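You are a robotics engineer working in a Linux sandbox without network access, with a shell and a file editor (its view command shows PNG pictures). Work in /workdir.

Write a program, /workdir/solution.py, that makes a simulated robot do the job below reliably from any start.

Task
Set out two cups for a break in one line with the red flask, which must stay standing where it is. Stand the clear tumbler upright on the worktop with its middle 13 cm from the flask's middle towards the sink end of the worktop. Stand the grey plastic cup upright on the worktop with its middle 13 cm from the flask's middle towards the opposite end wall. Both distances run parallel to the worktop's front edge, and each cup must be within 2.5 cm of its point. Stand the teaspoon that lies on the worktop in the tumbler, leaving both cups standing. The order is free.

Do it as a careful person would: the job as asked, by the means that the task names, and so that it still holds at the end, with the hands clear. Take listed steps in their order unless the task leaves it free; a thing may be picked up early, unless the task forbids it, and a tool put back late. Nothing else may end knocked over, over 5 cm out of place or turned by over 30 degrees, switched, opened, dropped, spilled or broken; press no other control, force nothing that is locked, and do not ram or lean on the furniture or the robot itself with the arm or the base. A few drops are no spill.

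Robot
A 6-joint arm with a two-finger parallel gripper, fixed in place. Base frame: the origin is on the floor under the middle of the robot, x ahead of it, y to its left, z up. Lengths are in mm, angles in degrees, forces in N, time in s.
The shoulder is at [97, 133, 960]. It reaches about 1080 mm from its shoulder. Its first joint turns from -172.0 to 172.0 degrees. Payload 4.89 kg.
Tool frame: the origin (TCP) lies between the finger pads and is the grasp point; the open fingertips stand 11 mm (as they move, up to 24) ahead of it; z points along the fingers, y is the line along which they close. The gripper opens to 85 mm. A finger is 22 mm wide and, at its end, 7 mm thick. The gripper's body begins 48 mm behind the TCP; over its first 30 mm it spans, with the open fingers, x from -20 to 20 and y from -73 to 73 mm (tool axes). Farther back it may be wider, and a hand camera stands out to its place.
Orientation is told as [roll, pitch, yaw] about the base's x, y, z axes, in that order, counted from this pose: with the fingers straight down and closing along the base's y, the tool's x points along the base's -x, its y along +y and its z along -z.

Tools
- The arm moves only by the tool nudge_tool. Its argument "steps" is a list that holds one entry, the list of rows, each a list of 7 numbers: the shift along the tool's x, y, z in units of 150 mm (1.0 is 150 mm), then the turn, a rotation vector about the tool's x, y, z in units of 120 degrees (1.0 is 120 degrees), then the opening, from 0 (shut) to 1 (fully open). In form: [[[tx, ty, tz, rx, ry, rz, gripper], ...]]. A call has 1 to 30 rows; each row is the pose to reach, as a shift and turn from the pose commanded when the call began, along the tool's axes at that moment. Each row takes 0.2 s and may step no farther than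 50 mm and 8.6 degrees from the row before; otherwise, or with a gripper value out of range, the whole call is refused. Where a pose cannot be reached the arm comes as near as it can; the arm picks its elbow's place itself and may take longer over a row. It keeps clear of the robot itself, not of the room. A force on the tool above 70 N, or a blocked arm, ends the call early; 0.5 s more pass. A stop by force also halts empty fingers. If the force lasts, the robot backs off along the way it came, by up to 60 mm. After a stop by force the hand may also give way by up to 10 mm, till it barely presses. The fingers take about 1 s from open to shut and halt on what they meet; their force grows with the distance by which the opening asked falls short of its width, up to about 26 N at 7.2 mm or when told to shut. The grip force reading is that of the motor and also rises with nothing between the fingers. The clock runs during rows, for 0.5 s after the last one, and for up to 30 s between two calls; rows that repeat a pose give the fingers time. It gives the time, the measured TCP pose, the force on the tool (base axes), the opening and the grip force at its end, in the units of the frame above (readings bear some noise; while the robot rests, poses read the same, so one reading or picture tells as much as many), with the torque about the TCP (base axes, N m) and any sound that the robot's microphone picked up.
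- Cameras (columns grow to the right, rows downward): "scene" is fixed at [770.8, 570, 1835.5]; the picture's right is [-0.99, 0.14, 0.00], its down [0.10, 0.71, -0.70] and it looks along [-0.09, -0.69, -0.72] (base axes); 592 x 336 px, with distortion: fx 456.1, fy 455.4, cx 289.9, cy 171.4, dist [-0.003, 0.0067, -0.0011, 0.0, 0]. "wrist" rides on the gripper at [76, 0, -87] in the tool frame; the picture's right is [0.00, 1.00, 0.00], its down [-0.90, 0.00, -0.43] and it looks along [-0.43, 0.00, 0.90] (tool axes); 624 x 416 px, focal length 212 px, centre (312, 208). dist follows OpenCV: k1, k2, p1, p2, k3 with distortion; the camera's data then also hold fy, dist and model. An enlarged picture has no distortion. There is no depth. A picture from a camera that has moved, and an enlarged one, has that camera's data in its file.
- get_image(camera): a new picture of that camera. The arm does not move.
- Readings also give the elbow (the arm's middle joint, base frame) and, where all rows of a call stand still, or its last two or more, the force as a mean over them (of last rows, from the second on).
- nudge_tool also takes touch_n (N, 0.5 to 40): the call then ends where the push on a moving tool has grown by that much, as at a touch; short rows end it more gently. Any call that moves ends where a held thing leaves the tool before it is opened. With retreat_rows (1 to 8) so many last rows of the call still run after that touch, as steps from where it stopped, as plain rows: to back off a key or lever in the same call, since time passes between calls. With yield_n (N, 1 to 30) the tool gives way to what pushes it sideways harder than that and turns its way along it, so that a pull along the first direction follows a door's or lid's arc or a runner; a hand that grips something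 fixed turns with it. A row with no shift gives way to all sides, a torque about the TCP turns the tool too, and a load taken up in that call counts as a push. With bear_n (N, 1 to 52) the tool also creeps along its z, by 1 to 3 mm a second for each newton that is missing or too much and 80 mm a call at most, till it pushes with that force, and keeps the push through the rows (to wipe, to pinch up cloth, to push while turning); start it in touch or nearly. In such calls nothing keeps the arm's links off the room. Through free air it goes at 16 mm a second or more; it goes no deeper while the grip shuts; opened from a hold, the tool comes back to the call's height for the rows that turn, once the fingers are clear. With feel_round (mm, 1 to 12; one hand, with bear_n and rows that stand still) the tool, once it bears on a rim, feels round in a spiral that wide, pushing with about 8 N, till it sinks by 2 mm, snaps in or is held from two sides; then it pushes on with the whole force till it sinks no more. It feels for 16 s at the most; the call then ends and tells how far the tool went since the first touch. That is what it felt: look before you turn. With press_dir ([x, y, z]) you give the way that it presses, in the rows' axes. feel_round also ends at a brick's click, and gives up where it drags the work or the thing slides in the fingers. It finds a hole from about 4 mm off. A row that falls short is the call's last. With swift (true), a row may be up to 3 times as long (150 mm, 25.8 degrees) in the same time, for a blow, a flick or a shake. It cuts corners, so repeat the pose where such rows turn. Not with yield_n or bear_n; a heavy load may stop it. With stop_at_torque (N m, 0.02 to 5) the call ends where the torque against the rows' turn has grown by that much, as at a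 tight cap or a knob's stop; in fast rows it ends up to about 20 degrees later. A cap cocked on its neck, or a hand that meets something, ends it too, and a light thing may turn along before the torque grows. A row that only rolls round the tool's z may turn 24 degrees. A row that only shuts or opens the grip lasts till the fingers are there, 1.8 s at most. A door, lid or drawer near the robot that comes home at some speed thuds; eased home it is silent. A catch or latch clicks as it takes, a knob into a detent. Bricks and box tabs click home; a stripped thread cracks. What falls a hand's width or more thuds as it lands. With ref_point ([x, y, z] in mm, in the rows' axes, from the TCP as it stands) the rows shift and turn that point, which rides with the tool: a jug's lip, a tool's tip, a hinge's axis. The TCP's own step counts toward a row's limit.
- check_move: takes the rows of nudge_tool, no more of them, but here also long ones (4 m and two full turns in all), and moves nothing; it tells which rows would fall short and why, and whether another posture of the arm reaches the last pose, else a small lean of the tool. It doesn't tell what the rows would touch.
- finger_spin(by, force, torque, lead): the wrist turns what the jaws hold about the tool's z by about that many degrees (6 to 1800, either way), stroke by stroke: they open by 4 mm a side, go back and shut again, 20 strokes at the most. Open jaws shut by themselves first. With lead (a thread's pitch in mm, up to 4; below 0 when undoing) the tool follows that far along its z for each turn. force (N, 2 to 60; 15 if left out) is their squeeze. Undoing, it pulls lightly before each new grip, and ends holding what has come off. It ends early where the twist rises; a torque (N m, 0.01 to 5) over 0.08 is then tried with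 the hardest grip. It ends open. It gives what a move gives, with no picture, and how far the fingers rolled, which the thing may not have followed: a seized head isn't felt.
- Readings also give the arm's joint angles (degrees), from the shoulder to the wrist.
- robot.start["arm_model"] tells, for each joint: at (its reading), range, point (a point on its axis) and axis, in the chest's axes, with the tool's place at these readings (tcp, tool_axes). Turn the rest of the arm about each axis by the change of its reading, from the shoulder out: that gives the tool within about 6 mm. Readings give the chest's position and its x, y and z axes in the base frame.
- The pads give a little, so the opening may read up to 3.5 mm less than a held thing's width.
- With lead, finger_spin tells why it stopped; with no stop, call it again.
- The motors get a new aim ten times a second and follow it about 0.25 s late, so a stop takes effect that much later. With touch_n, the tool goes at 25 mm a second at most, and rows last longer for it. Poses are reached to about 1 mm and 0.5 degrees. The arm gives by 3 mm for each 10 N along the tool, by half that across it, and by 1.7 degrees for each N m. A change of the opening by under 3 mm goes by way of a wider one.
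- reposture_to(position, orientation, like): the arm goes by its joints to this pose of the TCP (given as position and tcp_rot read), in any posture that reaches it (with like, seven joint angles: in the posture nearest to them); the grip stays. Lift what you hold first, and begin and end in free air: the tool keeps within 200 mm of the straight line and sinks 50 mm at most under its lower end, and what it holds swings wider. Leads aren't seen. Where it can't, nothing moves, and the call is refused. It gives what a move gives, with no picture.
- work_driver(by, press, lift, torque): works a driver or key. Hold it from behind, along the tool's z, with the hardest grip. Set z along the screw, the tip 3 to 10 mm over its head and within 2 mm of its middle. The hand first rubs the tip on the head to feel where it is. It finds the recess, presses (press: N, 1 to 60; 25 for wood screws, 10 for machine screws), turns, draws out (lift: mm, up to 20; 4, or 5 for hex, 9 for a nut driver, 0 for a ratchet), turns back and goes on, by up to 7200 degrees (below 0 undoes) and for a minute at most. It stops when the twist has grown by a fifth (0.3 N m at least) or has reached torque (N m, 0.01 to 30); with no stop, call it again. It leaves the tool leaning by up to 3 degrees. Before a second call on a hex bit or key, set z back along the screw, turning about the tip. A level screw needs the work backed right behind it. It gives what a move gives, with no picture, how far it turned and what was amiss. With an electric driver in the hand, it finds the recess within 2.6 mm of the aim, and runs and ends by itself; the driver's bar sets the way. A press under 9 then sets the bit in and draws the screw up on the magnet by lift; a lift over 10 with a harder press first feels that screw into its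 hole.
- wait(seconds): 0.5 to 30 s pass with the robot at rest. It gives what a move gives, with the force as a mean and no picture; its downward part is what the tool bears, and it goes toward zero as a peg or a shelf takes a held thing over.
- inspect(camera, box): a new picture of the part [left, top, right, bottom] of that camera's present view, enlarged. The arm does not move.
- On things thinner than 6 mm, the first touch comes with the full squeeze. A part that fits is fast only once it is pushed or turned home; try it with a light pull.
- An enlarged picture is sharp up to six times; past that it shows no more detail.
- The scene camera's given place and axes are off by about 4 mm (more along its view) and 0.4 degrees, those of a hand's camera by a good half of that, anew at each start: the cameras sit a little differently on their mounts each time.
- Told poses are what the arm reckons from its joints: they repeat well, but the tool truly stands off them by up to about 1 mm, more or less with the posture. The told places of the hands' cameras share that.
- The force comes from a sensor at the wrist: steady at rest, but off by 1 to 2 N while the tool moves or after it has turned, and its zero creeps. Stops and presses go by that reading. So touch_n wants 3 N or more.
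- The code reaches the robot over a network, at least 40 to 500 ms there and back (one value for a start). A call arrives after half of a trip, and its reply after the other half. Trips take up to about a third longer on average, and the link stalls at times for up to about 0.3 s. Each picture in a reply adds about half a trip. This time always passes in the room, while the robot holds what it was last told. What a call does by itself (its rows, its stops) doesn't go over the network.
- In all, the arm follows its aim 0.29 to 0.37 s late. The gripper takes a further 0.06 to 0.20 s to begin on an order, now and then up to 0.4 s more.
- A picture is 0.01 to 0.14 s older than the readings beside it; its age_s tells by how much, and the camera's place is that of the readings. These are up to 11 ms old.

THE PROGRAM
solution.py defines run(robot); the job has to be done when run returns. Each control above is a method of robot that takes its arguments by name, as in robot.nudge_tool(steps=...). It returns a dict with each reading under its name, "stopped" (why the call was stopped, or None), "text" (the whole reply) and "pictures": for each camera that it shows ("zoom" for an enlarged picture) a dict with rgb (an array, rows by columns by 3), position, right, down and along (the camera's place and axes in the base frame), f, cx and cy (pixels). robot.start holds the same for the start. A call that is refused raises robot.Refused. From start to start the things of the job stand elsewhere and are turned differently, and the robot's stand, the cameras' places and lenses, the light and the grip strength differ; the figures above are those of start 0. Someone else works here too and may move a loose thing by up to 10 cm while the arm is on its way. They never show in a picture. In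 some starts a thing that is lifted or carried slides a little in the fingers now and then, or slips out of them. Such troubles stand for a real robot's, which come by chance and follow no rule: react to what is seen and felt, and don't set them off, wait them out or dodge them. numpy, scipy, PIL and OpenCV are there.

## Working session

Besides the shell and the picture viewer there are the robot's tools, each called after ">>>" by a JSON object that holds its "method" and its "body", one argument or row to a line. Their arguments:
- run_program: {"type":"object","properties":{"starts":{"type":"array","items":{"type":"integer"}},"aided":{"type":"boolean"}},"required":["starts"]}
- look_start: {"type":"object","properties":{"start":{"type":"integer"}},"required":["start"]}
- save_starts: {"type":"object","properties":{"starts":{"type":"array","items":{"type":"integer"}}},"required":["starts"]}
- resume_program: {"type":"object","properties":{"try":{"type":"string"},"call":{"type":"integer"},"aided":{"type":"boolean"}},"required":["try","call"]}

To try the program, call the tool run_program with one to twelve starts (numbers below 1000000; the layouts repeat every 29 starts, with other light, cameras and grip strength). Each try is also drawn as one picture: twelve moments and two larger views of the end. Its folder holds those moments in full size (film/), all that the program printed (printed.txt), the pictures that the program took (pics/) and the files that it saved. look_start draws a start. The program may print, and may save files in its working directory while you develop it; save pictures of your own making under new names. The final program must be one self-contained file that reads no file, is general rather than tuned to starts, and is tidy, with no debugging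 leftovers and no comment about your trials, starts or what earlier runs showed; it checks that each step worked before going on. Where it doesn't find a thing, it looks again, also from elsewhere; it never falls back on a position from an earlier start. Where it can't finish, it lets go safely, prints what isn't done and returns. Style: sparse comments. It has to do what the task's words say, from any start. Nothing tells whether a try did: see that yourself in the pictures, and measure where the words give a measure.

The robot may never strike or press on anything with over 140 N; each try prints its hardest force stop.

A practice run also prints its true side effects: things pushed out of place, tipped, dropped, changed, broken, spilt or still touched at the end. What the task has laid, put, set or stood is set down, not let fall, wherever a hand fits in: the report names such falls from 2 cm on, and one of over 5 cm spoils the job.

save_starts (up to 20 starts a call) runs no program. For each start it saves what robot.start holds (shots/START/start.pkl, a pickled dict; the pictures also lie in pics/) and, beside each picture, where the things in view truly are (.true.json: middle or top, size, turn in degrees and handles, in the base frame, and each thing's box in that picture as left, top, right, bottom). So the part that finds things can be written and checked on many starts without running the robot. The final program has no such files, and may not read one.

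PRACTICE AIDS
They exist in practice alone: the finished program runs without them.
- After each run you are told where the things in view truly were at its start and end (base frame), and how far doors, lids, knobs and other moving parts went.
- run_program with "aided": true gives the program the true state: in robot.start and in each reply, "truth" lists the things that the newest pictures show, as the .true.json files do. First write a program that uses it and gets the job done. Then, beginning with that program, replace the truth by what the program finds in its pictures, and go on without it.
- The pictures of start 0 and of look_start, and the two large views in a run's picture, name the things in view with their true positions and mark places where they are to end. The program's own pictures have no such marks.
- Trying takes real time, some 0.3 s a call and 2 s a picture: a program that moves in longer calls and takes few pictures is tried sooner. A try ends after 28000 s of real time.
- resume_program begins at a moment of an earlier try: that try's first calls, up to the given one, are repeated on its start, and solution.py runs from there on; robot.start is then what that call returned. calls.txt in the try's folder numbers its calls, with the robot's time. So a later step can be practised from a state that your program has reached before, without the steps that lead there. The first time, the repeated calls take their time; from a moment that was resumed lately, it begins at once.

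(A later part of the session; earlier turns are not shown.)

```bash
cd /workdir && cat dev/p2_arm.py
```

```text
class Arm:
    """Moves the hand, and knows where the links would be at any hand pose."""

    def __init__(self, robot):
        self.robot = robot
        model = robot.start["arm_model"]
        point, axis = np.array(model["point"]), np.array(model["axis"])
        self.base = point[0] + robot.start["chest position"]
        self.upper = np.linalg.norm(np.cross(point[3] - point[1], axis[1]))
        self.fore = np.linalg.norm(np.cross(point[4] - point[3], axis[1]))
        self.offset = (point[5] - point[0]) @ axis[1]
        self.link = abs((point[6] - point[5]) @ axis[5])
        self.hand = (model["tcp"] - point[5]) @ axis[6]
        self.gap, self.strongest = OPEN, 0.0
        self.note(robot.start)

    def note(self, reading):
        self.width, self.squeeze = reading["width"], reading["gripper_force"]
        self.strongest = max(self.strongest, self.squeeze)
        self.moment = np.array(reading["moment"])
        tilt, roll, heading = Rotation.from_euler("xyz", reading["tcp_rot"], degrees=True).as_euler("yxz", degrees=True)
        joints = reading["joint angles"]
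        rough = joints[0] - joints[6]
        self.pose = np.array([*reading["position"], rough + wrap(heading - rough), -tilt, roll])

    def outward(self, place):
        """The heading at which the last joint is in the middle of its range."""
        v = np.asarray(place)[..., :2] - self.base[:2]
        return bearing(v) - np.degrees(np.arctan2(self.offset, np.linalg.norm(v, axis=-1)))

    def links(self, poses):
        """Whether each pose is within reach, and balls (centres, radii) that cover wrist and forearm."""
        axes = axes_of(poses)
        x, z = axes[..., 0], axes[..., 2]
        wrist = poses[:, :3] - self.hand * z - self.base
        span = np.linalg.norm(wrist[:, :2], axis=1)
        swing = bearing(wrist) - np.degrees(np.arcsin(np.clip(self.offset / span, -1, 1)))
        side = np.c_[unit(swing + 90), 0 * swing]
        ahead = np.cross(z, side)
        bend = np.linalg.norm(ahead, axis=1)
        ahead /= bend[:, None] + 1e-9
        spin = np.degrees(np.arctan2(np.sum(np.cross(-ahead, x) * z, 1), np.sum(-ahead * x, 1)))
        knee = wrist - self.link * ahead
        end = knee - self.offset * side
        reach = np.linalg.norm(end, axis=1, keepdims=True)
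        along = (self.upper ** 2 - self.fore ** 2 + reach ** 2) / (2 * reach)
        elbow = (along * end + np.sqrt(np.maximum(self.upper ** 2 - along ** 2, 0)) * np.cross(end, side)) / reach
        able = (reach[:, 0] < self.upper + self.fore - 4) & (reach[:, 0] > 230) & (span > self.offset + 90)
        able &= (np.abs(spin) < 171) & (bend > 0.4)
        runs = [(wrist, knee - 20 * ahead, 5), (knee, end - 20 * side, 6), (end, elbow, 11)]
        centres = np.concatenate([np.linspace(a, b, n, axis=1) for a, b, n in runs], 1) + self.base
        return able, centres, np.r_[np.full(21, 44.0), 70]

    @staticmethod
    def hand_balls(gap):
        """Balls [x, y, z, radius] that cover the hand, in the tool frame; the first six are the fingers."""
        tip = np.interp(gap, [0, 30, 60, OPEN], [24, 23, 19, 11])
        half = gap / 2
        pairs = [(half + 4, tip - 9, 12), (half + 7, tip - 26, 13), (half + 14, tip - 47, 22),
                 (half / 2 + 29, -55, 23), (45, -78, 23)]
        balls = [(0, side * y, z, r) for y, z, r in pairs for side in (-1, 1)]
        balls += [(0, 0, -72, 24), (-37, 0, -102, 27), (52, 0, -114, 16), (82, 0, -99, 25)]
        return np.array(balls + [(0, 0, z, 41) for z in range(-105, -270, -27)], float)

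    def balls(self):
        hand = self.hand_balls(self.width)
        _, centres, radii = self.links(self.pose[None])
        return np.r_[np.c_[from_tool(self.pose, hand[:, :3]), hand[:, 3]], np.c_[centres[0], radii]]

    def holds(self):
        return self.width > self.gap + 1.5

    def follow(self, stops, speed=40.0, touch=None):
        """Go through the poses in straight lines at speed mm a row; tell why it ended early, if it did."""
        path, last = [], self.pose
        for stop in stops:
            change = stop - last
            rows = max(np.linalg.norm(change[:3]) / speed, np.linalg.norm(change[3:]) / 6.5)
            ramp = 1 if touch else 3
            count = int(rows) + ramp
            pace = np.minimum(np.minimum(np.arange(count), np.arange(count)[::-1]) + 1, ramp)
            path += list(last + np.outer(np.cumsum(pace) / pace.sum(), change))
            last = stop
        path, held = np.array(path + [last]), self.holds()
        while len(path):
            part, now = path[:30], axes_of(self.pose)
            shift = (part[:, :3] - self.pose[:3]) @ now / 150
            turn = Rotation.from_matrix(now.T @ axes_of(part)).as_rotvec(degrees=True) / 120
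            rows = np.c_[shift, turn, np.full(len(part), self.gap / OPEN)]
            reply = self.robot.nudge_tool(steps=[rows.tolist()], **({"touch_n": touch} if touch else {}))
            self.note(reply)
            stopped = reply["stopped"]
            if held and not self.holds():
                raise Setback("the held thing slipped out of the fingers")
            if stopped and "left the tool" not in stopped:
                return stopped
            reached = np.linalg.norm(part - self.pose, axis=1).argmin() if stopped else len(part)
            path = path[max(reached, 1):]
        return None

    def move(self, *stops, **how):
        stopped = self.follow(stops, **how)
        if stopped:
            raise Setback(f"a move ended early: {stopped}")
        if np.linalg.norm(self.pose[:3] - stops[-1][:3]) > 12:
            raise Setback("the hand fell short of its pose")

    def grip(self, gap):
        if gap != self.gap:
            self.gap = gap
            self.note(self.robot.nudge_tool(steps=[[[0.0] * 6 + [float(gap / OPEN)]] * 3]))

    def seize(self, gap):
        """Shut the fingers on a thing, and once more if they stall short of their full force."""
        self.grip(gap)
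        for _ in range(2):
            if self.holds() and self.squeeze < 0.7 * self.strongest:
                self.grip(min(self.width + 12, OPEN))
                self.grip(gap)


class Planner:
    """Chooses grips and routes that keep the whole arm clear of what stands on the worktop."""

    def __init__(self, arm, world):
        self.arm, self.world = arm, world
        self.random = np.random.default_rng(0)

    def room(self, poses, gap, posts, load=None):
        """Least distance of arm, hand and load from the posts, wall, rack and worktop, per pose."""
        shape, poses = poses.shape[:-1], poses.reshape(-1, 6)
        able, link_centres, link_radii = self.arm.links(poses)
        hand = self.arm.hand_balls(gap)
        balls = hand if load is None else np.vstack([hand, load])
        centres = poses[:, None, :3] + balls[:, :3] @ axes_of(poses).transpose(0, 2, 1)
        centres, radii = np.concatenate([centres, link_centres], 1), np.r_[balls[:, 3], link_radii]
        room = (centres[:, 6:len(hand), 2] - TOP - hand[6:, 3]).min(1) + 10
        room = np.minimum(room, (link_centres[..., 2] - TOP - link_radii).min(1))
        room = np.minimum(room, (DEPTH - self.world.depth(centres) - radii).min(1))
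        for x, y, radius, top in posts:
            apart = outside(np.hypot(centres[..., 0] - x, centres[..., 1] - y) - radius, centres[..., 2] - top)
            room = np.minimum(room, (apart - radii).min(1))
        # The rack is only roughly known, so it makes a pose costly but never rules it out.
        from_rack = (self.world.from_rack(centres) - radii).min(1)
        room = np.minimum(room, np.maximum(from_rack, 6 + from_rack / 100))
        return np.where(able, room, -999.0).reshape(shape)

    def room_along(self, stops, *args):
        lines = [np.linspace(a, b, 4) for a, b in zip(stops, stops[1:])]
        return self.room(np.concatenate(lines), *args).min(0)

    @staticmethod
    def tightness(room):
        return np.where(room < 3, np.inf, np.maximum(35 - room, 0) ** 2 / 15)

    def route(self, goal, posts, load=None, level=False):
        """Stops that lead to the goal pose; a level route keeps the present height and tilt."""
        start, gap = self.arm.pose, max(self.arm.gap, min(self.arm.width, OPEN))
        ends = self.room(np.array([start, goal]), gap, posts, load)
        least = min(8, ends[ends > -900].min(initial=99) - 2)

        def cost(a, b):
            a, b = np.broadcast_arrays(np.atleast_2d(a), np.atleast_2d(b))
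            length = np.linalg.norm((b - a) * [1, 1, 1, 2.5, 4, 4], axis=1)
            line = np.linspace(a, b, 33)[1:]
            room = self.room(line, gap, posts, load)
            risk = (np.maximum(50 - room, 0) / 12) ** 2
            if load is not None:
                over = (dist(line[:, :, None], posts) - posts[:, 2]).min(2)
                risk += np.maximum(70 - self.world.depth(line), 0) / 15 + np.maximum(70 - over, 0) / 15
            return np.where(room.min(0) < least, np.inf, 40 + length * (1 + risk.mean(0)))

        count = 160
        via = start + self.random.uniform(-0.2, 1.2, (count, 6)).clip(0, 1)[:, [0, 0, 0, 1, 2, 2]] * (goal - start)
        via[:, :2] += self.random.normal(size=(count, 2)) * self.random.uniform(10, 200, (count, 1))
        if not level:
            via[:, 2] += self.random.uniform(0, 1, count) ** 2 * np.maximum(TOP + 380 - via[:, 2], 0)
        first, last = cost(start, via), cost(via, goal)
        i, j = grid(np.argsort(first)[:48:3], np.argsort(last)[:48:3]).astype(int).T
        double = first[i] + cost(via[i], via[j]) + last[j]
        one, two = np.argmin(first + last), np.argmin(double)
        price, stops = min([(cost(start, goal)[0], []), (first[one] + last[one], [via[one]]),
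                            (double[two], [via[i[two]], via[j[two]]])], key=lambda option: option[0])
        if np.isinf(price):
            raise Setback("no clear route")
        return stops + [goal]

    def viewpoint(self, spot):
        """A pose above the flask's height from which the spot shows beside the fingers."""
        tilt, turn, aside, ahead = grid([0, 10, 20, 30], [0, -25, 25], [0, -90, 90, -200, 200], [0, -70, 70, -150, 150, 250]).T
        heading = bearing(self.world.frame[1]) + turn
        poses = np.c_[0 * tilt, 0 * tilt, 0 * tilt + OVERVIEW, heading, tilt, 0 * tilt]
        eye = poses[:, :3] + axes_of(poses) @ HAND_CAMERA
        aim = eye[:, :2] + ((eye[:, 2] - TOP) * np.tan(np.radians(tilt + 10)))[:, None] * unit(heading)
        poses[:, :2] = spot[:2] - aim + np.c_[aside, ahead] @ self.world.frame
        cost = 4 * self.tightness(self.room_along([poses, shifted(poses, up=15)], OPEN, self.world.posts()))
        return poses[np.argmin(cost + 3 * np.abs(tilt - 18) + 2 * np.abs(turn) + np.hypot(aside, ahead))]

    def hover(self, pose, rise):
        """The pose raised until the camera looks down on the rims, and by rise more, as far as there is room."""
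        rise += max(TOP + 185 - from_tool(pose, HAND_CAMERA)[2], 0)
        poses = np.linspace(pose, shifted(pose, up=rise), 8)
        return poses[np.cumprod(self.room(poses[1:], self.arm.gap, self.world.posts()) > 5).sum()]

    @staticmethod
    def over_cup(grasp):
        return shifted(grasp, up=34, back=14)

    def cup_stances(self, name, place, tilts, posts):
        """Per tilt, the best pose to hold a cup that stands at place, and its cost."""
        turns = np.arange(-160, 161, 10)
        poses = grid([place[0]], [place[1]], [TOP + SHAPES[name].height - 17], self.arm.outward(place) + turns, tilts, [0])
        poses = shifted(poses, back=2).reshape(len(turns), len(tilts), 6)
        room = self.room_along([shifted(poses, up=-5), shifted(poses, up=CARRY), self.over_cup(poses)], OPEN, posts)
        cost = self.tightness(room) + 0.06 * np.abs(turns)[:, None]
        return poses[cost.argmin(0), np.arange(len(tilts))], cost.min(0)

    def cup_move(self, name, goal):
        """Cost and grasp pose for taking a cup to goal; the tilt has to suit both ends."""
        tilts = np.arange(0, 66, 5)
        posts = self.world.posts(without=[name])
        grasps, taking = self.cup_stances(name, self.world.places[name], tilts, posts)
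        cost = taking + self.cup_stances(name, goal, tilts, posts)[1] + 0.4 * tilts
        if (dist(posts, goal) - posts[:, 2])[posts[:, 3] < TOP + 105].min(initial=99) < SHAPES[name].rim + 6:
            cost += np.inf
        return cost.min(), grasps[cost.argmin()]

    def parking(self, name):
        """A free place for a cup that is in the way, if there is one."""
        spots = self.world.spots()
        posts = np.r_[self.world.posts(), self.world.posts(finished=True)]
        room = (dist(spots[:, None], posts) - posts[:, 2]).min(1)
        spots = spots[np.argsort(0.1 * dist(spots, self.world.places[name]) - np.minimum(room, 150))[:8]]
        return next((spot for spot in spots if np.isfinite(self.cup_move(name, spot)[0])), None)

    def spoon_grasps(self, place, styles, gap=SPOON_GAP):
        """Poses with the fingertips on the worktop astride the handle, for styles [station, turn, lean, roll]."""
        station, turn, lean, roll = styles.T
        spot = place[:2] + station[:, None] * unit(place[2])
        outward = self.arm.outward(spot)
        poses = np.c_[spot, 0 * lean, outward + wrap(place[2] + 180 + turn - outward), -lean, roll]
        axes = axes_of(poses)
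        poses[:, 2] = TOP - (axes[:, 2] @ grid([-11, 11], [-gap / 2 - 7, gap / 2 + 7], [23]).T).min(1)
        poses[:, :2] -= np.einsum("nij,nj->ni", axes, np.c_[np.clip(-lean / 5, -6, 6), 0 * lean, 0 * lean + 20])[:, :2]
        return poses

    @staticmethod
    def over_spoon(grasp):
        return shifted(grasp, up=20, back=30)

    @staticmethod
    def grip_of(style):
        return np.array([style[0] + style[2] / 4, 90 - style[2], 0])

    def spoon_costs(self, place, styles, posts):
        poses = self.spoon_grasps(place, styles)
        room = self.room_along([poses, self.over_spoon(poses)], SPOON_GAP, posts)
        middle = spoon_spine(styles[:, 0])
        height = np.minimum(lying(place, middle), overturned(place, middle))[:, 2] - TOP
        bite = height - 14 * np.sin(np.radians(np.abs(styles[:, 3])))
        return self.tightness(np.where(bite > 1.5, room, 0)) + 1.5 * (8 - bite) ** 2

    def spoon_pick(self, place, posts):
        """Cost and style of the best grip by which a lying spoon can be stood in the tumbler."""
        styles = grid([-25, -18, -12], [0, -7, 7, -14, 14], [5, 12, 20, 28, 36, 45], [0, -6, 6, -11, 11, -16, 16])
        cost = self.spoon_costs(place, styles, posts) + np.abs(styles - SPOON_STYLE) @ [0.6, 0.8, 0.5, 0.6]
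        best = np.argsort(cost)[:12]
        standing_it = np.array([self.spoon_stance(self.grip_of(styles[i]))[0] for i in best])
        choice = np.argmin(cost[best] + np.minimum(standing_it, 999))
        return cost[best[choice]], styles[best[choice]]

    def spoon_shift(self):
        """Cost, style and new place for laying the spoon down where there is room to take it properly."""
        place, posts = self.world.places["spoon"], self.world.posts(without=["spoon"])
        styles = grid([-28, -15, -4], [0, -15, 15, 165, 180, 195], np.arange(-45, 46, 15), np.arange(-24, 25, 8))
        cost = self.spoon_costs(place, styles, posts) + 0.2 * np.abs(styles[:, 2]) + 40 * np.abs(unit(styles[:, 1])[:, 1])
        style = styles[cost.argmin()]
        posts = np.r_[posts, self.world.posts(without=["spoon"], finished=True)]
        places = np.array([[*spot, angle] for spot in self.world.spots() for angle in range(0, 360, 30)])
        spines = lying(places, spoon_spine([-70, -35, 0, 70]))
        room = (dist(spines[:, :, None], posts) - posts[:, 2]).min((1, 2))
        room = np.minimum(room, np.minimum(2 * self.world.depth(spines), self.world.from_rack(spines)).min(1))
        effort = 0.05 * dist(places, place) + 0.05 * np.abs(wrap(places[:, 2] - place[2])) - np.minimum(room, 100)
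        best = np.argsort(effort)[:40]
        laying = [self.spoon_costs(places[i], np.array([style, SPOON_STYLE]), posts).sum() for i in best]
        choice = np.argmin(laying + effort[best])
        return cost.min() + laying[choice], style, places[best[choice]]

    def spoon_stance(self, grip):
        """Cost and pose for standing a held spoon on the tumbler's floor."""
        centre = self.world.places["tumbler"]
        handle, tip = pinched(grip, spoon_spine([-35, 70]))
        direction = tip - handle
        turn, lean = grid(np.arange(-120, 121, 10), [3, 9, 15]).T
        tilt = np.degrees(np.arctan2(direction[0], direction[2])) - lean
        heading = self.arm.outward(centre) + turn
        poses = np.c_[centre - 0.5 * lean[:, None] * unit(heading), 0 * turn + TOP + GLASS_FLOOR, heading, tilt, 0 * turn]
        poses[:, :3] -= axes_of(poses) @ tip
        stops = [shifted(poses, up=105), poses, self.clear_of_spoon(poses)]
        room = self.room_along(stops, SPOON_GAP, self.world.posts(without=["spoon", "tumbler"]))
        rim = np.insert(ring(38, TOP + SHAPES["tumbler"].height, 12)[0] + [*centre, 0], 2, 2, axis=1)
        cost = self.tightness(room) + self.tightness(self.room(poses, SPOON_GAP, rim) + 22)
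        cost += 0.06 * np.abs(turn) + 0.5 * np.abs(lean - 15)
        return cost.min(), poses[cost.argmin()]

    @staticmethod
    def clear_of_spoon(stance):
        return shifted(stance, up=20, back=65)
```

```bash
cd /workdir && cat dev/p3_job.py; cat dev/logger.py dev/build.sh dev/ed.py dev/data.py; ls dev runs
```

```text
class World:
    """What the cameras have shown of the worktop and the things on it."""

    def __init__(self, robot, arm):
        self.robot, self.arm = robot, arm
        self.places, self.doubted, self.rack, self.spoon_leans = {}, {}, None, None
        self.frame, self.origin = unit([90, 0]), arm.pose[:2] + [400, 0]
        self.calibrate = partial(View(robot.start["pictures"]["wrist"]).mount_error, arm.pose)
        self.overviews, self.pad_edges, self.mount_error = [], [], np.zeros(3)

    def look(self, camera="wrist", reply=None):
        view = View((reply or self.robot.get_image(camera=camera))["pictures"][camera])
        if camera == "wrist":
            if self.arm.width > OPEN - 1 and len(self.pad_edges) < 8:
                self.pad_edges.append(edge_field(view.gray, 0.7, 0.05, thin=True))
                self.mount_error = self.calibrate(np.mean(self.pad_edges, 0))[1]
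            view.eye += axes_of(self.arm.pose) @ self.mount_error
        view.hide(self.arm.balls())
        return view

    def find_front(self, views):
        """Set the frame on the front edge: towards the sink (left, facing the worktop) and towards the wall."""
        flask = self.places["flask"]

        def match(lines):
            return sum(view.match_front(lines, flask) for view in views)

        lines = grid(bearing(flask - self.arm.base[:2]) + np.arange(-60, 60), np.arange(60, DEPTH, 7))
        score, (inward, distance) = climb(match, lines[match(lines).argmax()], [1, 7], 3)
        self.frame, self.origin = unit([inward + 90, inward]), flask - distance * unit(inward)
        return score > 0.9

    def depth(self, points):
        return (points[..., :2] - self.origin) @ self.frame[1]

    def find_rack(self):
        things = [[x, y, z, radius + 14] for x, y, radius, top in self.posts() for z in np.arange(TOP + 10, top, 25)]
        for view in self.overviews[-3:]:
            view.hide(np.reshape(things, (-1, 4)))
        corners = self.origin + grid(np.arange(-750, -SPACING - 40, 10), np.arange(20, 200, 15)) @ self.frame
        scores = sum(view.match_rack(corners, self.frame) for view in self.overviews[-10:])
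        if scores.max() > 0.25:
            self.rack = corners[scores.argmax()] + RACK[:2] * [-0.5, 0.5] @ self.frame

    def from_rack(self, points):
        if self.rack is None:
            return np.full(points.shape[:-1], 999.0)
        beside = np.abs((points[..., :2] - self.rack) @ self.frame.T) - RACK[:2] / 2
        return outside(outside(beside[..., 0], beside[..., 1]), points[..., 2] - TOP - RACK[2])

    def on_worktop(self, points):
        within = (np.abs(self.depth(points) - DEPTH / 2) < DEPTH / 2) & (dist(points, self.arm.base) < 1200)
        return within & (self.from_rack(points * [1, 1, 0]) > -25)

    def goal(self, name):
        return self.places["flask"] + (SPACING if name == "tumbler" else -SPACING) * self.frame[0]

    def posts(self, without=(), finished=False):
        """Upright cylinders [x, y, radius, top] round the things, as they stand now or with the cups set out."""
        posts = []
        for name, place in self.places.items():
            if name == "spoon" and name not in without:
                posts += [[*point[:2], radius, TOP + 14] for point, radius in zip(lying(place, SPOON_BALLS[:, :3]), SPOON_BALLS[:, 3])]
            elif name not in without:
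                posts.append([*(self.goal(name) if finished and name in CUPS else place), SHAPES[name].rim, TOP + SHAPES[name].height])
        if self.spoon_leans is not None and "spoon" not in without:
            handle = standing([*self.places["tumbler"], self.spoon_leans], spoon_spine([-65, -40]))
            posts += [[x, y, 10, z + 6] for x, y, z in handle]
        return np.reshape(posts, (-1, 4))

    def spots(self):
        """Points on the stretch of worktop that the things and their goals span."""
        known = [place[:2] for place in self.places.values()] + [self.goal(name) for name in CUPS]
        along = (known - self.origin) @ self.frame[0]
        return self.origin + grid(np.arange(along.min() + 30, along.max() - 30, 30), np.arange(65, 480, 30)) @ self.frame

    def weigh(self, sightings, views, leniency=0.0):
        """Take each thing to be where the views agree best; gives the names of those not found."""
        missing = []
        for name, per_view in sightings.items():
            good = GOOD_MATCH[name]

            def evidence(sighting):
                scores = [max([s for s, p in seen if dist(p, sighting[1]) < 20], default=0) for seen in per_view]
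                return np.mean(sorted(scores + [good - 0.15])[-2:]), sighting[0]

            best = max(sum(per_view, []), key=evidence, default=None)
            if best and evidence(best)[0] > good - leniency:
                self.places[name] = best[1]
            else:
                missing.append(name)
        if "spoon" not in missing:
            self.spoon_leans = None
        elif "tumbler" not in missing and (leniency or self.spoon_leans is not None):
            score, place = best_of(view.fit_standing_spoon(self.places["tumbler"]) for view in views)
            if score > 0.6 - leniency:
                self.spoon_leans = place[2]
                self.places.pop("spoon", None)
                missing.remove("spoon")
        return missing

    def glance(self, target):
        """Measure the target from close by, and notice if anything in view has been moved."""
        view = self.look()
        for name, place in self.places.items():
            score, fitted = view.fit(name, place)
            if score < GOOD_MATCH[name] + 0.15:
                other, elsewhere = best_of(view.search(name, place, 140, self.on_worktop))
                if other > max(score, GOOD_MATCH[name]) + (0 if name == target else 0.15):
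                    self.places[name] = elsewhere
                    continue
            if name == target and score > GOOD_MATCH[name] - 0.05:
                self.places[name] = fitted
            elif name == target:
                self.doubt(name)

    def doubt(self, name):
        """Break off over a thing that does not show from close by, unless overviews have since confirmed it."""
        if name not in self.doubted or dist(self.doubted[name], self.places[name]) > 12:
            self.doubted[name] = self.places[name]
            raise Setback(f"the {name} is not where it was seen")


class Job:
    """Looks, takes the next step that the worktop's state calls for, and looks again."""

    def __init__(self, robot):
        self.robot = robot
        self.arm = Arm(robot)
        self.world = World(robot, self.arm)
        self.plan = Planner(self.arm, self.world)
        self.hold = None

    def go(self, pose):
        self.arm.move(*self.plan.route(pose, self.world.posts()))

    def get_bearings(self):
        """Find the flask and the worktop's front edge, looking round from above if need be."""
        arm, world = self.arm, self.world
        views = [world.look(camera, self.robot.start) for camera in ("scene", "wrist")]
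        ahead = bearing(arm.pose[:2] - arm.base[:2])
        for turn in (0, -35, -70, 0, 35, 70, None):
            score, flask = best_of(view.find_flask(arm.base, 1200) for view in views)
            if score > 0.4:
                world.places["flask"] = flask
                if world.find_front(views) or turn is None:
                    return views
                ahead = bearing(flask - arm.base[:2])
            if turn is not None:
                spot = arm.base[:2] + 560 * unit(ahead + turn)
                lookout = np.array([*spot, OVERVIEW, ahead + turn, 15, 0])
                if not world.places:
                    arm.move(shifted(arm.pose, up=OVERVIEW - arm.pose[2]), speed=5, touch=5)
                self.go(lookout)
                views += [world.look("scene"), world.look()]
        raise Setback("the flask is nowhere to be seen")

    def survey(self, least=1):
        """Look from above, and from more and more places until everything is found."""
        world, views = self.world, []
        sightings = {name: [] for name in GOOD_MATCH}
        known = np.array([place[:2] for place in world.places.values()] + [world.origin] * (len(world.places) == 1))
        spots = [(known.min(0) + known.max(0)) / 2 + 25 * world.frame[1], *(world.origin + SEARCH_SPOTS @ world.frame)]
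        last_seen = dict(world.places)
        self.arm.grip(OPEN)
        while spots:
            self.go(self.plan.viewpoint(spots.pop(0)))
            views.append(world.look())
            world.overviews.append(deepcopy(views[-1]))
            world.find_rack()
            for name, per_view in sightings.items():
                per_view.append(views[-1].search(name, world.origin + 250 * world.frame[1], 680, world.on_worktop))
            missing = world.weigh(sightings, views)
            if not missing and len(views) >= least:
                break
            spots[:0] = next(([last_seen.pop(name)] for name in missing if name in last_seen), [])
        else:
            for name in world.weigh(sightings, views, leniency=0.07):
                world.places.pop(name, None)
                if name in ("spoon", "tumbler"):
                    world.spoon_leans = None
        world.find_rack()
        return views

    def approach(self, name, choose, over):
        """Close in on a thing until it shows where it was expected; gives the grasp pose and the plan's rest."""
        for rise in (60, 0, 0, 0, 0):
            before = self.world.places[name]
            cost, grasp, *rest = choose()
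            if np.isinf(cost):
                raise Setback(f"there is no room to take the {name}")
            self.go(self.plan.hover(over(grasp), rise))
            self.world.glance(name)
            change = self.world.places[name] - before
            turn = wrap(change[2:]).sum()
            if not rise and np.linalg.norm(change[:2]) < 5 and abs(turn) < 4:
                reach = grasp[:2] - before[:2]
                grasp[:2] = before[:2] + change[:2] + np.linalg.norm(reach) * unit(bearing(reach) + turn)
                grasp[3] += turn
                return grasp, *rest
        raise Setback(f"the {name} does not stay in one place")

    def carry(self, pose):
        name, _, load = self.hold
        posts = self.world.posts(without=[name] + ["spoon"] * (name == "tumbler" and "spoon" not in self.world.places))
        try:
            stops = self.plan.route(pose, posts, load, level=name in CUPS)
        except Setback:
            stops = self.plan.route(pose, posts, load)
        self.arm.move(*stops, speed=25)

    def release(self):
        name, self.hold = self.hold.name, None
        self.arm.grip(OPEN if name in CUPS else SPOON_GAP)
        self.arm.move((self.plan.over_cup if name in CUPS else self.plan.over_spoon)(self.arm.pose), speed=12)

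    def set_down(self, pose):
        self.carry(shifted(pose, up=CARRY) if self.hold.name in CUPS else self.plan.over_spoon(pose))
        if not self.arm.follow([shifted(pose, up=12)], speed=4, touch=4):
            self.arm.follow([shifted(pose, up=-14)], speed=1.6, touch=4)
        if self.arm.pose[2] > pose[2] + 12:
            self.arm.follow([shifted(pose, up=-14)], speed=1.6, touch=4)
        if self.arm.pose[2] > pose[2] + 26:
            raise Setback(f"something is under the {self.hold.name}")
        self.release()

    def move_cup(self, name, goal):
        arm, world, plan = self.arm, self.world, self.plan
        grasp, = self.approach(name, partial(plan.cup_move, name, goal), plan.over_cup)
        for _ in range(3):
            arm.move(plan.over_cup(grasp), speed=12)
            free = arm.moment
            if not arm.follow([grasp], speed=4, touch=5):
                break
            # A fingertip has met the rim; the torque tells which one.
            across, along, _ = axes_of(grasp).T
            grasp[:2] -= 2.5 * np.sign((arm.moment - free) @ across) * along[:2]
        else:
            raise Setback(f"the fingers do not pass the {name}")
        arm.seize(2 * SHAPES[name].rim - 14)
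        if abs(arm.width - 2 * SHAPES[name].rim) > 5:
            arm.grip(OPEN)
            arm.move(plan.over_cup(grasp), speed=12)
            raise Setback(f"the fingers did not close on the {name}")
        self.hold = Hold(name, grasp, np.c_[grid([0], [0], [0, -35, -65]) @ axes_of(grasp), [42] * 3])
        arm.move(shifted(grasp, up=CARRY), speed=12)
        self.set_down(plan.cup_stances(name, goal, [grasp[4]], world.posts(without=[name]))[0][0])
        world.places[name] = goal

    def take_spoon(self, choose):
        """Pick the spoon up in the style that choose gives; passes on the style and the rest of that choice."""
        arm, world, plan = self.arm, self.world, self.plan

        def with_pose():
            cost, style, *rest = choose()
            return cost, plan.spoon_grasps(world.places["spoon"], style[None])[0], style, *rest

        arm.grip(SPOON_GAP)
        grasp, style, *rest = self.approach("spoon", with_pose, plan.over_spoon)
        place = world.places["spoon"]
        arm.move(shifted(grasp, up=8), speed=5, touch=6)
        if not arm.follow([shifted(grasp, up=-8)], speed=1.2, touch=4):
            raise Setback("the fingertips did not find the worktop")
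        narrow, wide = (plan.spoon_grasps(place, style[None], gap)[0, 2] for gap in (16, SPOON_GAP))
        grasp[2] = arm.pose[2] + 0.3 + narrow - wide
        arm.move(grasp)
        arm.seize(0)
        if not arm.holds() or arm.width > 14:
            arm.grip(SPOON_GAP)
            raise Setback("the fingers did not close on the spoon's handle")
        load = (lying(place, SPOON_BALLS[:, :3]) - grasp[:3]) @ axes_of(grasp)
        self.hold = Hold("spoon", grasp, np.c_[load * [1, 0, 1], SPOON_BALLS[:, 3]])
        arm.move(plan.over_spoon(grasp), speed=12)
        return style, *rest

    def shift_spoon(self):
        style, place = self.take_spoon(self.plan.spoon_shift)
        self.set_down(self.plan.spoon_grasps(place, style[None])[0])
        self.world.places["spoon"] = place

    def see_grip(self, grip):
        """How the spoon sits in the fingers now, and the view that shows it."""
        view = self.world.look()
        score, seen = view.fit_held_spoon(self.arm.pose, grip)
        grip = seen if score > 0.33 else grip
        self.hold.load[:, :3] = pinched(grip, SPOON_BALLS[:, :3])
        return grip, view

    def stand_spoon(self):
        arm, world, plan = self.arm, self.world, self.plan
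        style, = self.take_spoon(lambda: plan.spoon_pick(world.places["spoon"], world.posts(without=["spoon"])))
        grip, _ = self.see_grip(plan.grip_of(style))
        for _ in range(4):
            cost, pose = plan.spoon_stance(grip)
            if np.isinf(cost):
                raise Setback("the spoon cannot be stood from this grip")
            self.carry(shifted(pose, up=105))
            bowl = self.hold.load[-1].copy()
            grip, view = self.see_grip(grip)
            if view.lacks("tumbler", world.places["tumbler"]):
                world.doubt("tumbler")
            if np.linalg.norm(self.hold.load[-1] - bowl) > 13:
                continue
            if not arm.follow([shifted(pose, up=14)], speed=5, touch=3.5):
                arm.follow([shifted(pose, up=-8)], speed=1.2, touch=3)
            if arm.pose[2] < pose[2] + 30:
                break
            arm.move(shifted(pose, up=105), speed=12)
            grip, _ = self.see_grip(grip)
        else:
            raise Setback("the spoon does not go into the tumbler")
        self.hold = None
        arm.grip(SPOON_GAP)
        del world.places["spoon"]
        world.spoon_leans = pose[3] + 180
        arm.move(plan.clear_of_spoon(arm.pose), speed=12)

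    def recover(self):
        """Put back whatever is still held, and lift the hand clear."""
        arm = self.arm
        if self.hold and arm.holds():
            try:
                self.set_down(self.hold.origin)
            except (Setback, self.robot.Refused):
                if self.hold and arm.holds():
                    arm.follow([shifted(arm.pose, up=TOP - arm.pose[2])], speed=2.5, touch=4)
                    self.release()
        if self.hold and self.hold.name in CUPS:
            self.world.places[self.hold.name] = arm.pose[:2]
            arm.grip(OPEN)
        self.hold = None
        ways = np.array([shifted(arm.pose, up=45 - back, back=back) for back in (0, 15, 30, 45)])
        arm.follow([ways[self.plan.room(ways, arm.gap, self.world.posts()).argmax()]], speed=5, touch=8)

    def astray(self, limit):
        places = self.world.places
        return [name for name in CUPS if name in places and dist(places[name], self.world.goal(name)) > limit]

    def next_step(self):
        world, plan = self.world, self.plan
        astray, spoon = self.astray(0.6 * TOLERANCE), world.places.get("spoon")
        if spoon is not None:
            later = plan.spoon_pick(spoon, world.posts(without=["spoon"], finished=True))[0]
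            spine = lying(spoon, SPOON_BALLS[:, :3])
            if any(dist(spine, world.goal(name)).min() < SHAPES[name].rim + 22 for name in astray):
                later = np.inf
            if later > 40 and plan.spoon_shift()[0] + 25 < later:
                return self.shift_spoon
        costs = {name: plan.cup_move(name, world.goal(name))[0] for name in astray}
        if np.isfinite(min(costs.values(), default=np.inf)):
            name = min(costs, key=costs.get)
            return partial(self.move_cup, name, world.goal(name))
        if spoon is not None and "tumbler" in world.places and not astray and np.isfinite(later):
            return self.stand_spoon
        troubles = [world.goal(name) for name in astray] + ([spoon] if spoon is not None and np.isinf(later) else [])
        nearness = {name: min([dist(world.places[name], t) for t in troubles], default=999) for name in self.astray(-1)}
        for name in sorted(nearness, key=nearness.get):
            spot = plan.parking(name) if nearness[name] < 200 else None
            if spot is not None:
                return partial(self.move_cup, name, spot)
        return None

    def undone(self):
        if "flask" not in self.world.places:
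            return ["the flask was not found, so nothing could be set out beside it"]
        left = [f"the {name} was not found standing" for name in CUPS if name not in self.world.places]
        left += [f"the {name} is not at its point" for name in self.astray(TOLERANCE)]
        return left + ["the teaspoon was not seen standing in the tumbler"] * (self.world.spoon_leans is None)

    def work(self):
        setbacks = 0
        for steps_left in range(20, -1, -1):
            try:
                if "flask" in self.world.places:
                    self.survey(least=min(setbacks, 4))
                else:
                    self.world.find_front(self.get_bearings() + self.survey(least=2))
                step = self.next_step() if steps_left and "flask" in self.world.places else None
                if step is None:
                    return
                step()
                setbacks = 0
            except (Setback, self.robot.Refused) as trouble:
                print(f"Setback: {trouble}")
                setbacks += 1
                self.recover()


def run(robot):
    job = Job(robot)
    try:
        job.work()
    except (Setback, robot.Refused) as trouble:
        print(f"Stopping: {trouble}")
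    undone = job.undone()
    print("Not done: " + "; ".join(undone) if undone else "Both cups are set out and the teaspoon stands in the tumbler.")
import pickle,io,contextlib,traceback,sys,time
np.set_printoptions(precision=1,suppress=True,linewidth=250)
_N={'tumbler':'tumbler','plastic cup':'cup','vacuum flask':'flask','teaspoon':'spoon'}
class _L: log=[]; raw={}; job=None; notes=[]
def _who():
    f=sys._getframe(2); o=[]
    while f:
        if isinstance(f.f_locals.get('self'),Job): o.append(f.f_code.co_name)
        f=f.f_back
    return '<'.join(o[:-1])
def _take(r,tag):
    for t in r.get('truth',[]):
        if t['name'] in _N: _L.raw[_N[t['name']]]=t
    j=_L.job
    _L.log.append(dict(tag=tag,pictures=r['pictures'],truth=r.get('truth',[]),raw=dict(_L.raw),pose=j and j.arm.pose,width=j.arm.width if j else 85,places=j and dict(j.world.places),mount=j and j.world.mount_error,frame=j and (j.world.frame,j.world.origin)))
    print('LOOK',len(_L.log)-1,tag,{_N[t['name']]:[int(x) for x in t['centre']+[t['yaw'],t['tilt']]] for t in r.get('truth',[]) if t['name'] in _N})
class _Spy:
    def __init__(s,r): s.r=r; s.start=r.start; s.Refused=r.Refused; s.n=0; _take(r.start,'start')
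    def __getattr__(s,k):
        def f(**a):
            r=getattr(s.r,k)(**a); s.n+=1
            if k=='nudge_tool':
                print('   ',s.n,_who(),r['clock'],len(a['steps'][0]),a.get('touch_n') or '',r['position'],r['tcp_rot'],'F',r['ft_force'],'w',r['width'],r['gripper_force'],(r['stopped'] or '')[:60],r.get('heard') or '',r['moment'] if r['stopped'] else '')
                if r.get('heard'): _L.notes.append('HEARD:'+str(r['heard']))
                if r['stopped'] and a.get('touch_n') and _who()=='move_cup': _L.notes.append('RIM')
            else: _take(r,_who())
            return r
        return f
def _wrap(cls,name,after):
    g=getattr(cls,name)
    def f(self,*a,**k):
        r=g(self,*a,**k); after(self,a,r); return r
    setattr(cls,name,f)
def _err(w): return {n:(p.round().astype(int).tolist(),round(float(dist(p,_L.raw[n]['centre'])),1) if n in _L.raw else '') for n,p in w.places.items()}
def _step(s,a,r):
    n=r and (r.func.__name__[:4]+':'+r.args[0]+('' if dist(r.args[1],s.world.goal(r.args[0]))<1 else '(park)') if isinstance(r,partial) else r.__name__)
    print('STEP',n,_err(s.world),'rack',s.world.rack is not None and s.world.frame@(s.world.rack-s.world.origin)+[210,-160],bearing(s.world.frame[0]),s.world.depth(s.world.places['flask']) if 'flask' in s.world.places else ''); _L.notes.append(str(n))
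_wrap(Job,'__init__',lambda s,a,r:setattr(_L,'job',s))
_wrap(Job,'next_step',_step)
_wrap(Job,'survey',lambda s,a,r:_L.notes.append(f'[{len(r)}]'))
_wrap(World,'weigh',lambda s,a,r:print('WEIGH',r,{n:[round(float(x[0]),2) for x in sorted(v[-1],key=lambda f:-f[0])[:3]] for n,v in a[0].items()}))
_wrap(World,'glance',lambda s,a,r:print('GLANCE',a[0],_err(s)))
_wrap(View,'fit_held_spoon',lambda s,a,r:print('HELD',a[1],round(float(r[0]),2),r[1]))
_wrap(View,'fit_standing_spoon',lambda s,a,r:print('STANDING',round(float(r[0]),2),r[1]))
_wrap(Job,'approach',lambda s,a,r:print('APPROACHED',r))
_run=run
def run(robot):
    _L.log=[]; _L.raw={}; _L.job=None; _L.notes=[]
    f=io.StringIO(); t=time.process_time()
    with contextlib.redirect_stdout(f):
        try: _run(_Spy(robot))
        except Exception: print('CRASH',traceback.format_exc().replace('\n',' | ')[-400:])
    open('trace.txt','w').write(f.getvalue()); pickle.dump(_L.log,open('log.pkl','wb'))
    print(' '.join(_L.notes),f'cpu {time.process_time()-t:.0f}')
    for l in f.getvalue().split('\n'):
        if l.startswith(('Stopping','Not done','CRASH')): print(l[:420])
    import collections
    for l,n in collections.Counter(l[9:90] for l in f.getvalue().split('\n') if l.startswith('Setback')).items(): print(n,'x',l)
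cd /workdir
python - "$@" <<'P'
import sys
parts=[open(f'dev/{f}.py').read().strip('\n') for f in ['p0_head','p1_view','p2_arm','p3_job']+sys.argv[1:]]
open('solution.py','w').write('\n\n\n'.join(parts)+'\n')
P
python -c "import solution"; wc -l solution.py
def sub(f,a,b):
    f={0:'dev/p0_head.py',1:'dev/p1_view.py',2:'dev/p2_arm.py',3:'dev/p3_job.py'}.get(f,f)
    s=open(f).read(); assert s.count(a)==1,(f,a,s.count(a)); open(f,'w').write(s.replace(a,b))
def span(f,a,z,b):
    f={0:'dev/p0_head.py',1:'dev/p1_view.py',2:'dev/p2_arm.py',3:'dev/p3_job.py'}.get(f,f)
    s=open(f).read(); assert s.count(a)==1,(f,a,s.count(a)); i=s.index(a); j=s.index(z,i) if z else len(s); open(f,'w').write(s[:i]+b+s[j:])
import pickle,glob,json,numpy as np,sys,os
sys.path.insert(0,'.')
import types
S=types.ModuleType('S')
exec(compile('\n\n'.join(open(f'dev/{f}.py').read() for f in ('p0_head','p1_view','p2_arm','p3_job') if os.path.exists(f'dev/{f}.py')),'S','exec'),S.__dict__)
np.set_printoptions(precision=2,suppress=True,linewidth=200)
NAMES={'tumbler':'tumbler','plastic cup':'cup','vacuum flask':'flask','teaspoon':'spoon'}
class R: start=pickle.load(open('shots/0/start.pkl','rb'))
arm=S.Arm(R)
def view(e,cam,off=0):
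    v=S.View(e['pictures'][cam]); v.eye+=off
    if e['pose'] is not None:
        h=arm.hand_balls(e['width']); h[:,:3]=e['pose'][:3]+h[:,:3]@S.axes_of(e['pose']).T
        _,c,r=arm.links(e['pose'][None]); v.hide(np.r_[h,np.c_[c[0],r]])
    return v
def entries(pat,tags):
    import re
    for d in sorted(glob.glob(pat)):
        if not os.path.exists(d+'/log.pkl'): continue
        for k,e in enumerate(pickle.load(open(d+'/log.pkl','rb'))):
            for cam in e['pictures']:
                if re.search(tags,e['tag']+' '+cam): yield d[5:],k,e,cam
dev:
a.png
aided.py
b.png
build.sh
cand.py
data.py
ed.py
ev1.py
ev10.py
ev11.py
ev12.py
ev2.py
ev3.py
ev4.py
ev5.py
ev5c.py
ev6.py
ev7.py
ev8.py
ev9.py
inhand.py
lay.py
logger.py
m1.py
m2.py
mc.py
mock.py
mont.py
old
ov.py
ov_s0.png
ov_s1.png
ov_w0.png
ov_w1.png
p0_head.py
p1_view.py
p2_arm.py
p3_job.py
pic.py
sb.py
show.py

runs:
002_start0
003_start0
003_start12
003_start5
004_start1
004_start11
004_start12
004_start13
004_start16
004_start2
004_start3
004_start4
004_start6
004_start7
004_start8
004_start9
005_start2
006_start0
006_start12
006_start7
007_start30
007_start31
007_start32
007_start33
007_start34
007_start35
007_start37
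007_start39
007_start43
007_start44
007_start46
007_start47
008_start30
008_start32
008_start33
008_start34
008_start41
008_start44
008_start46
008_start7
```

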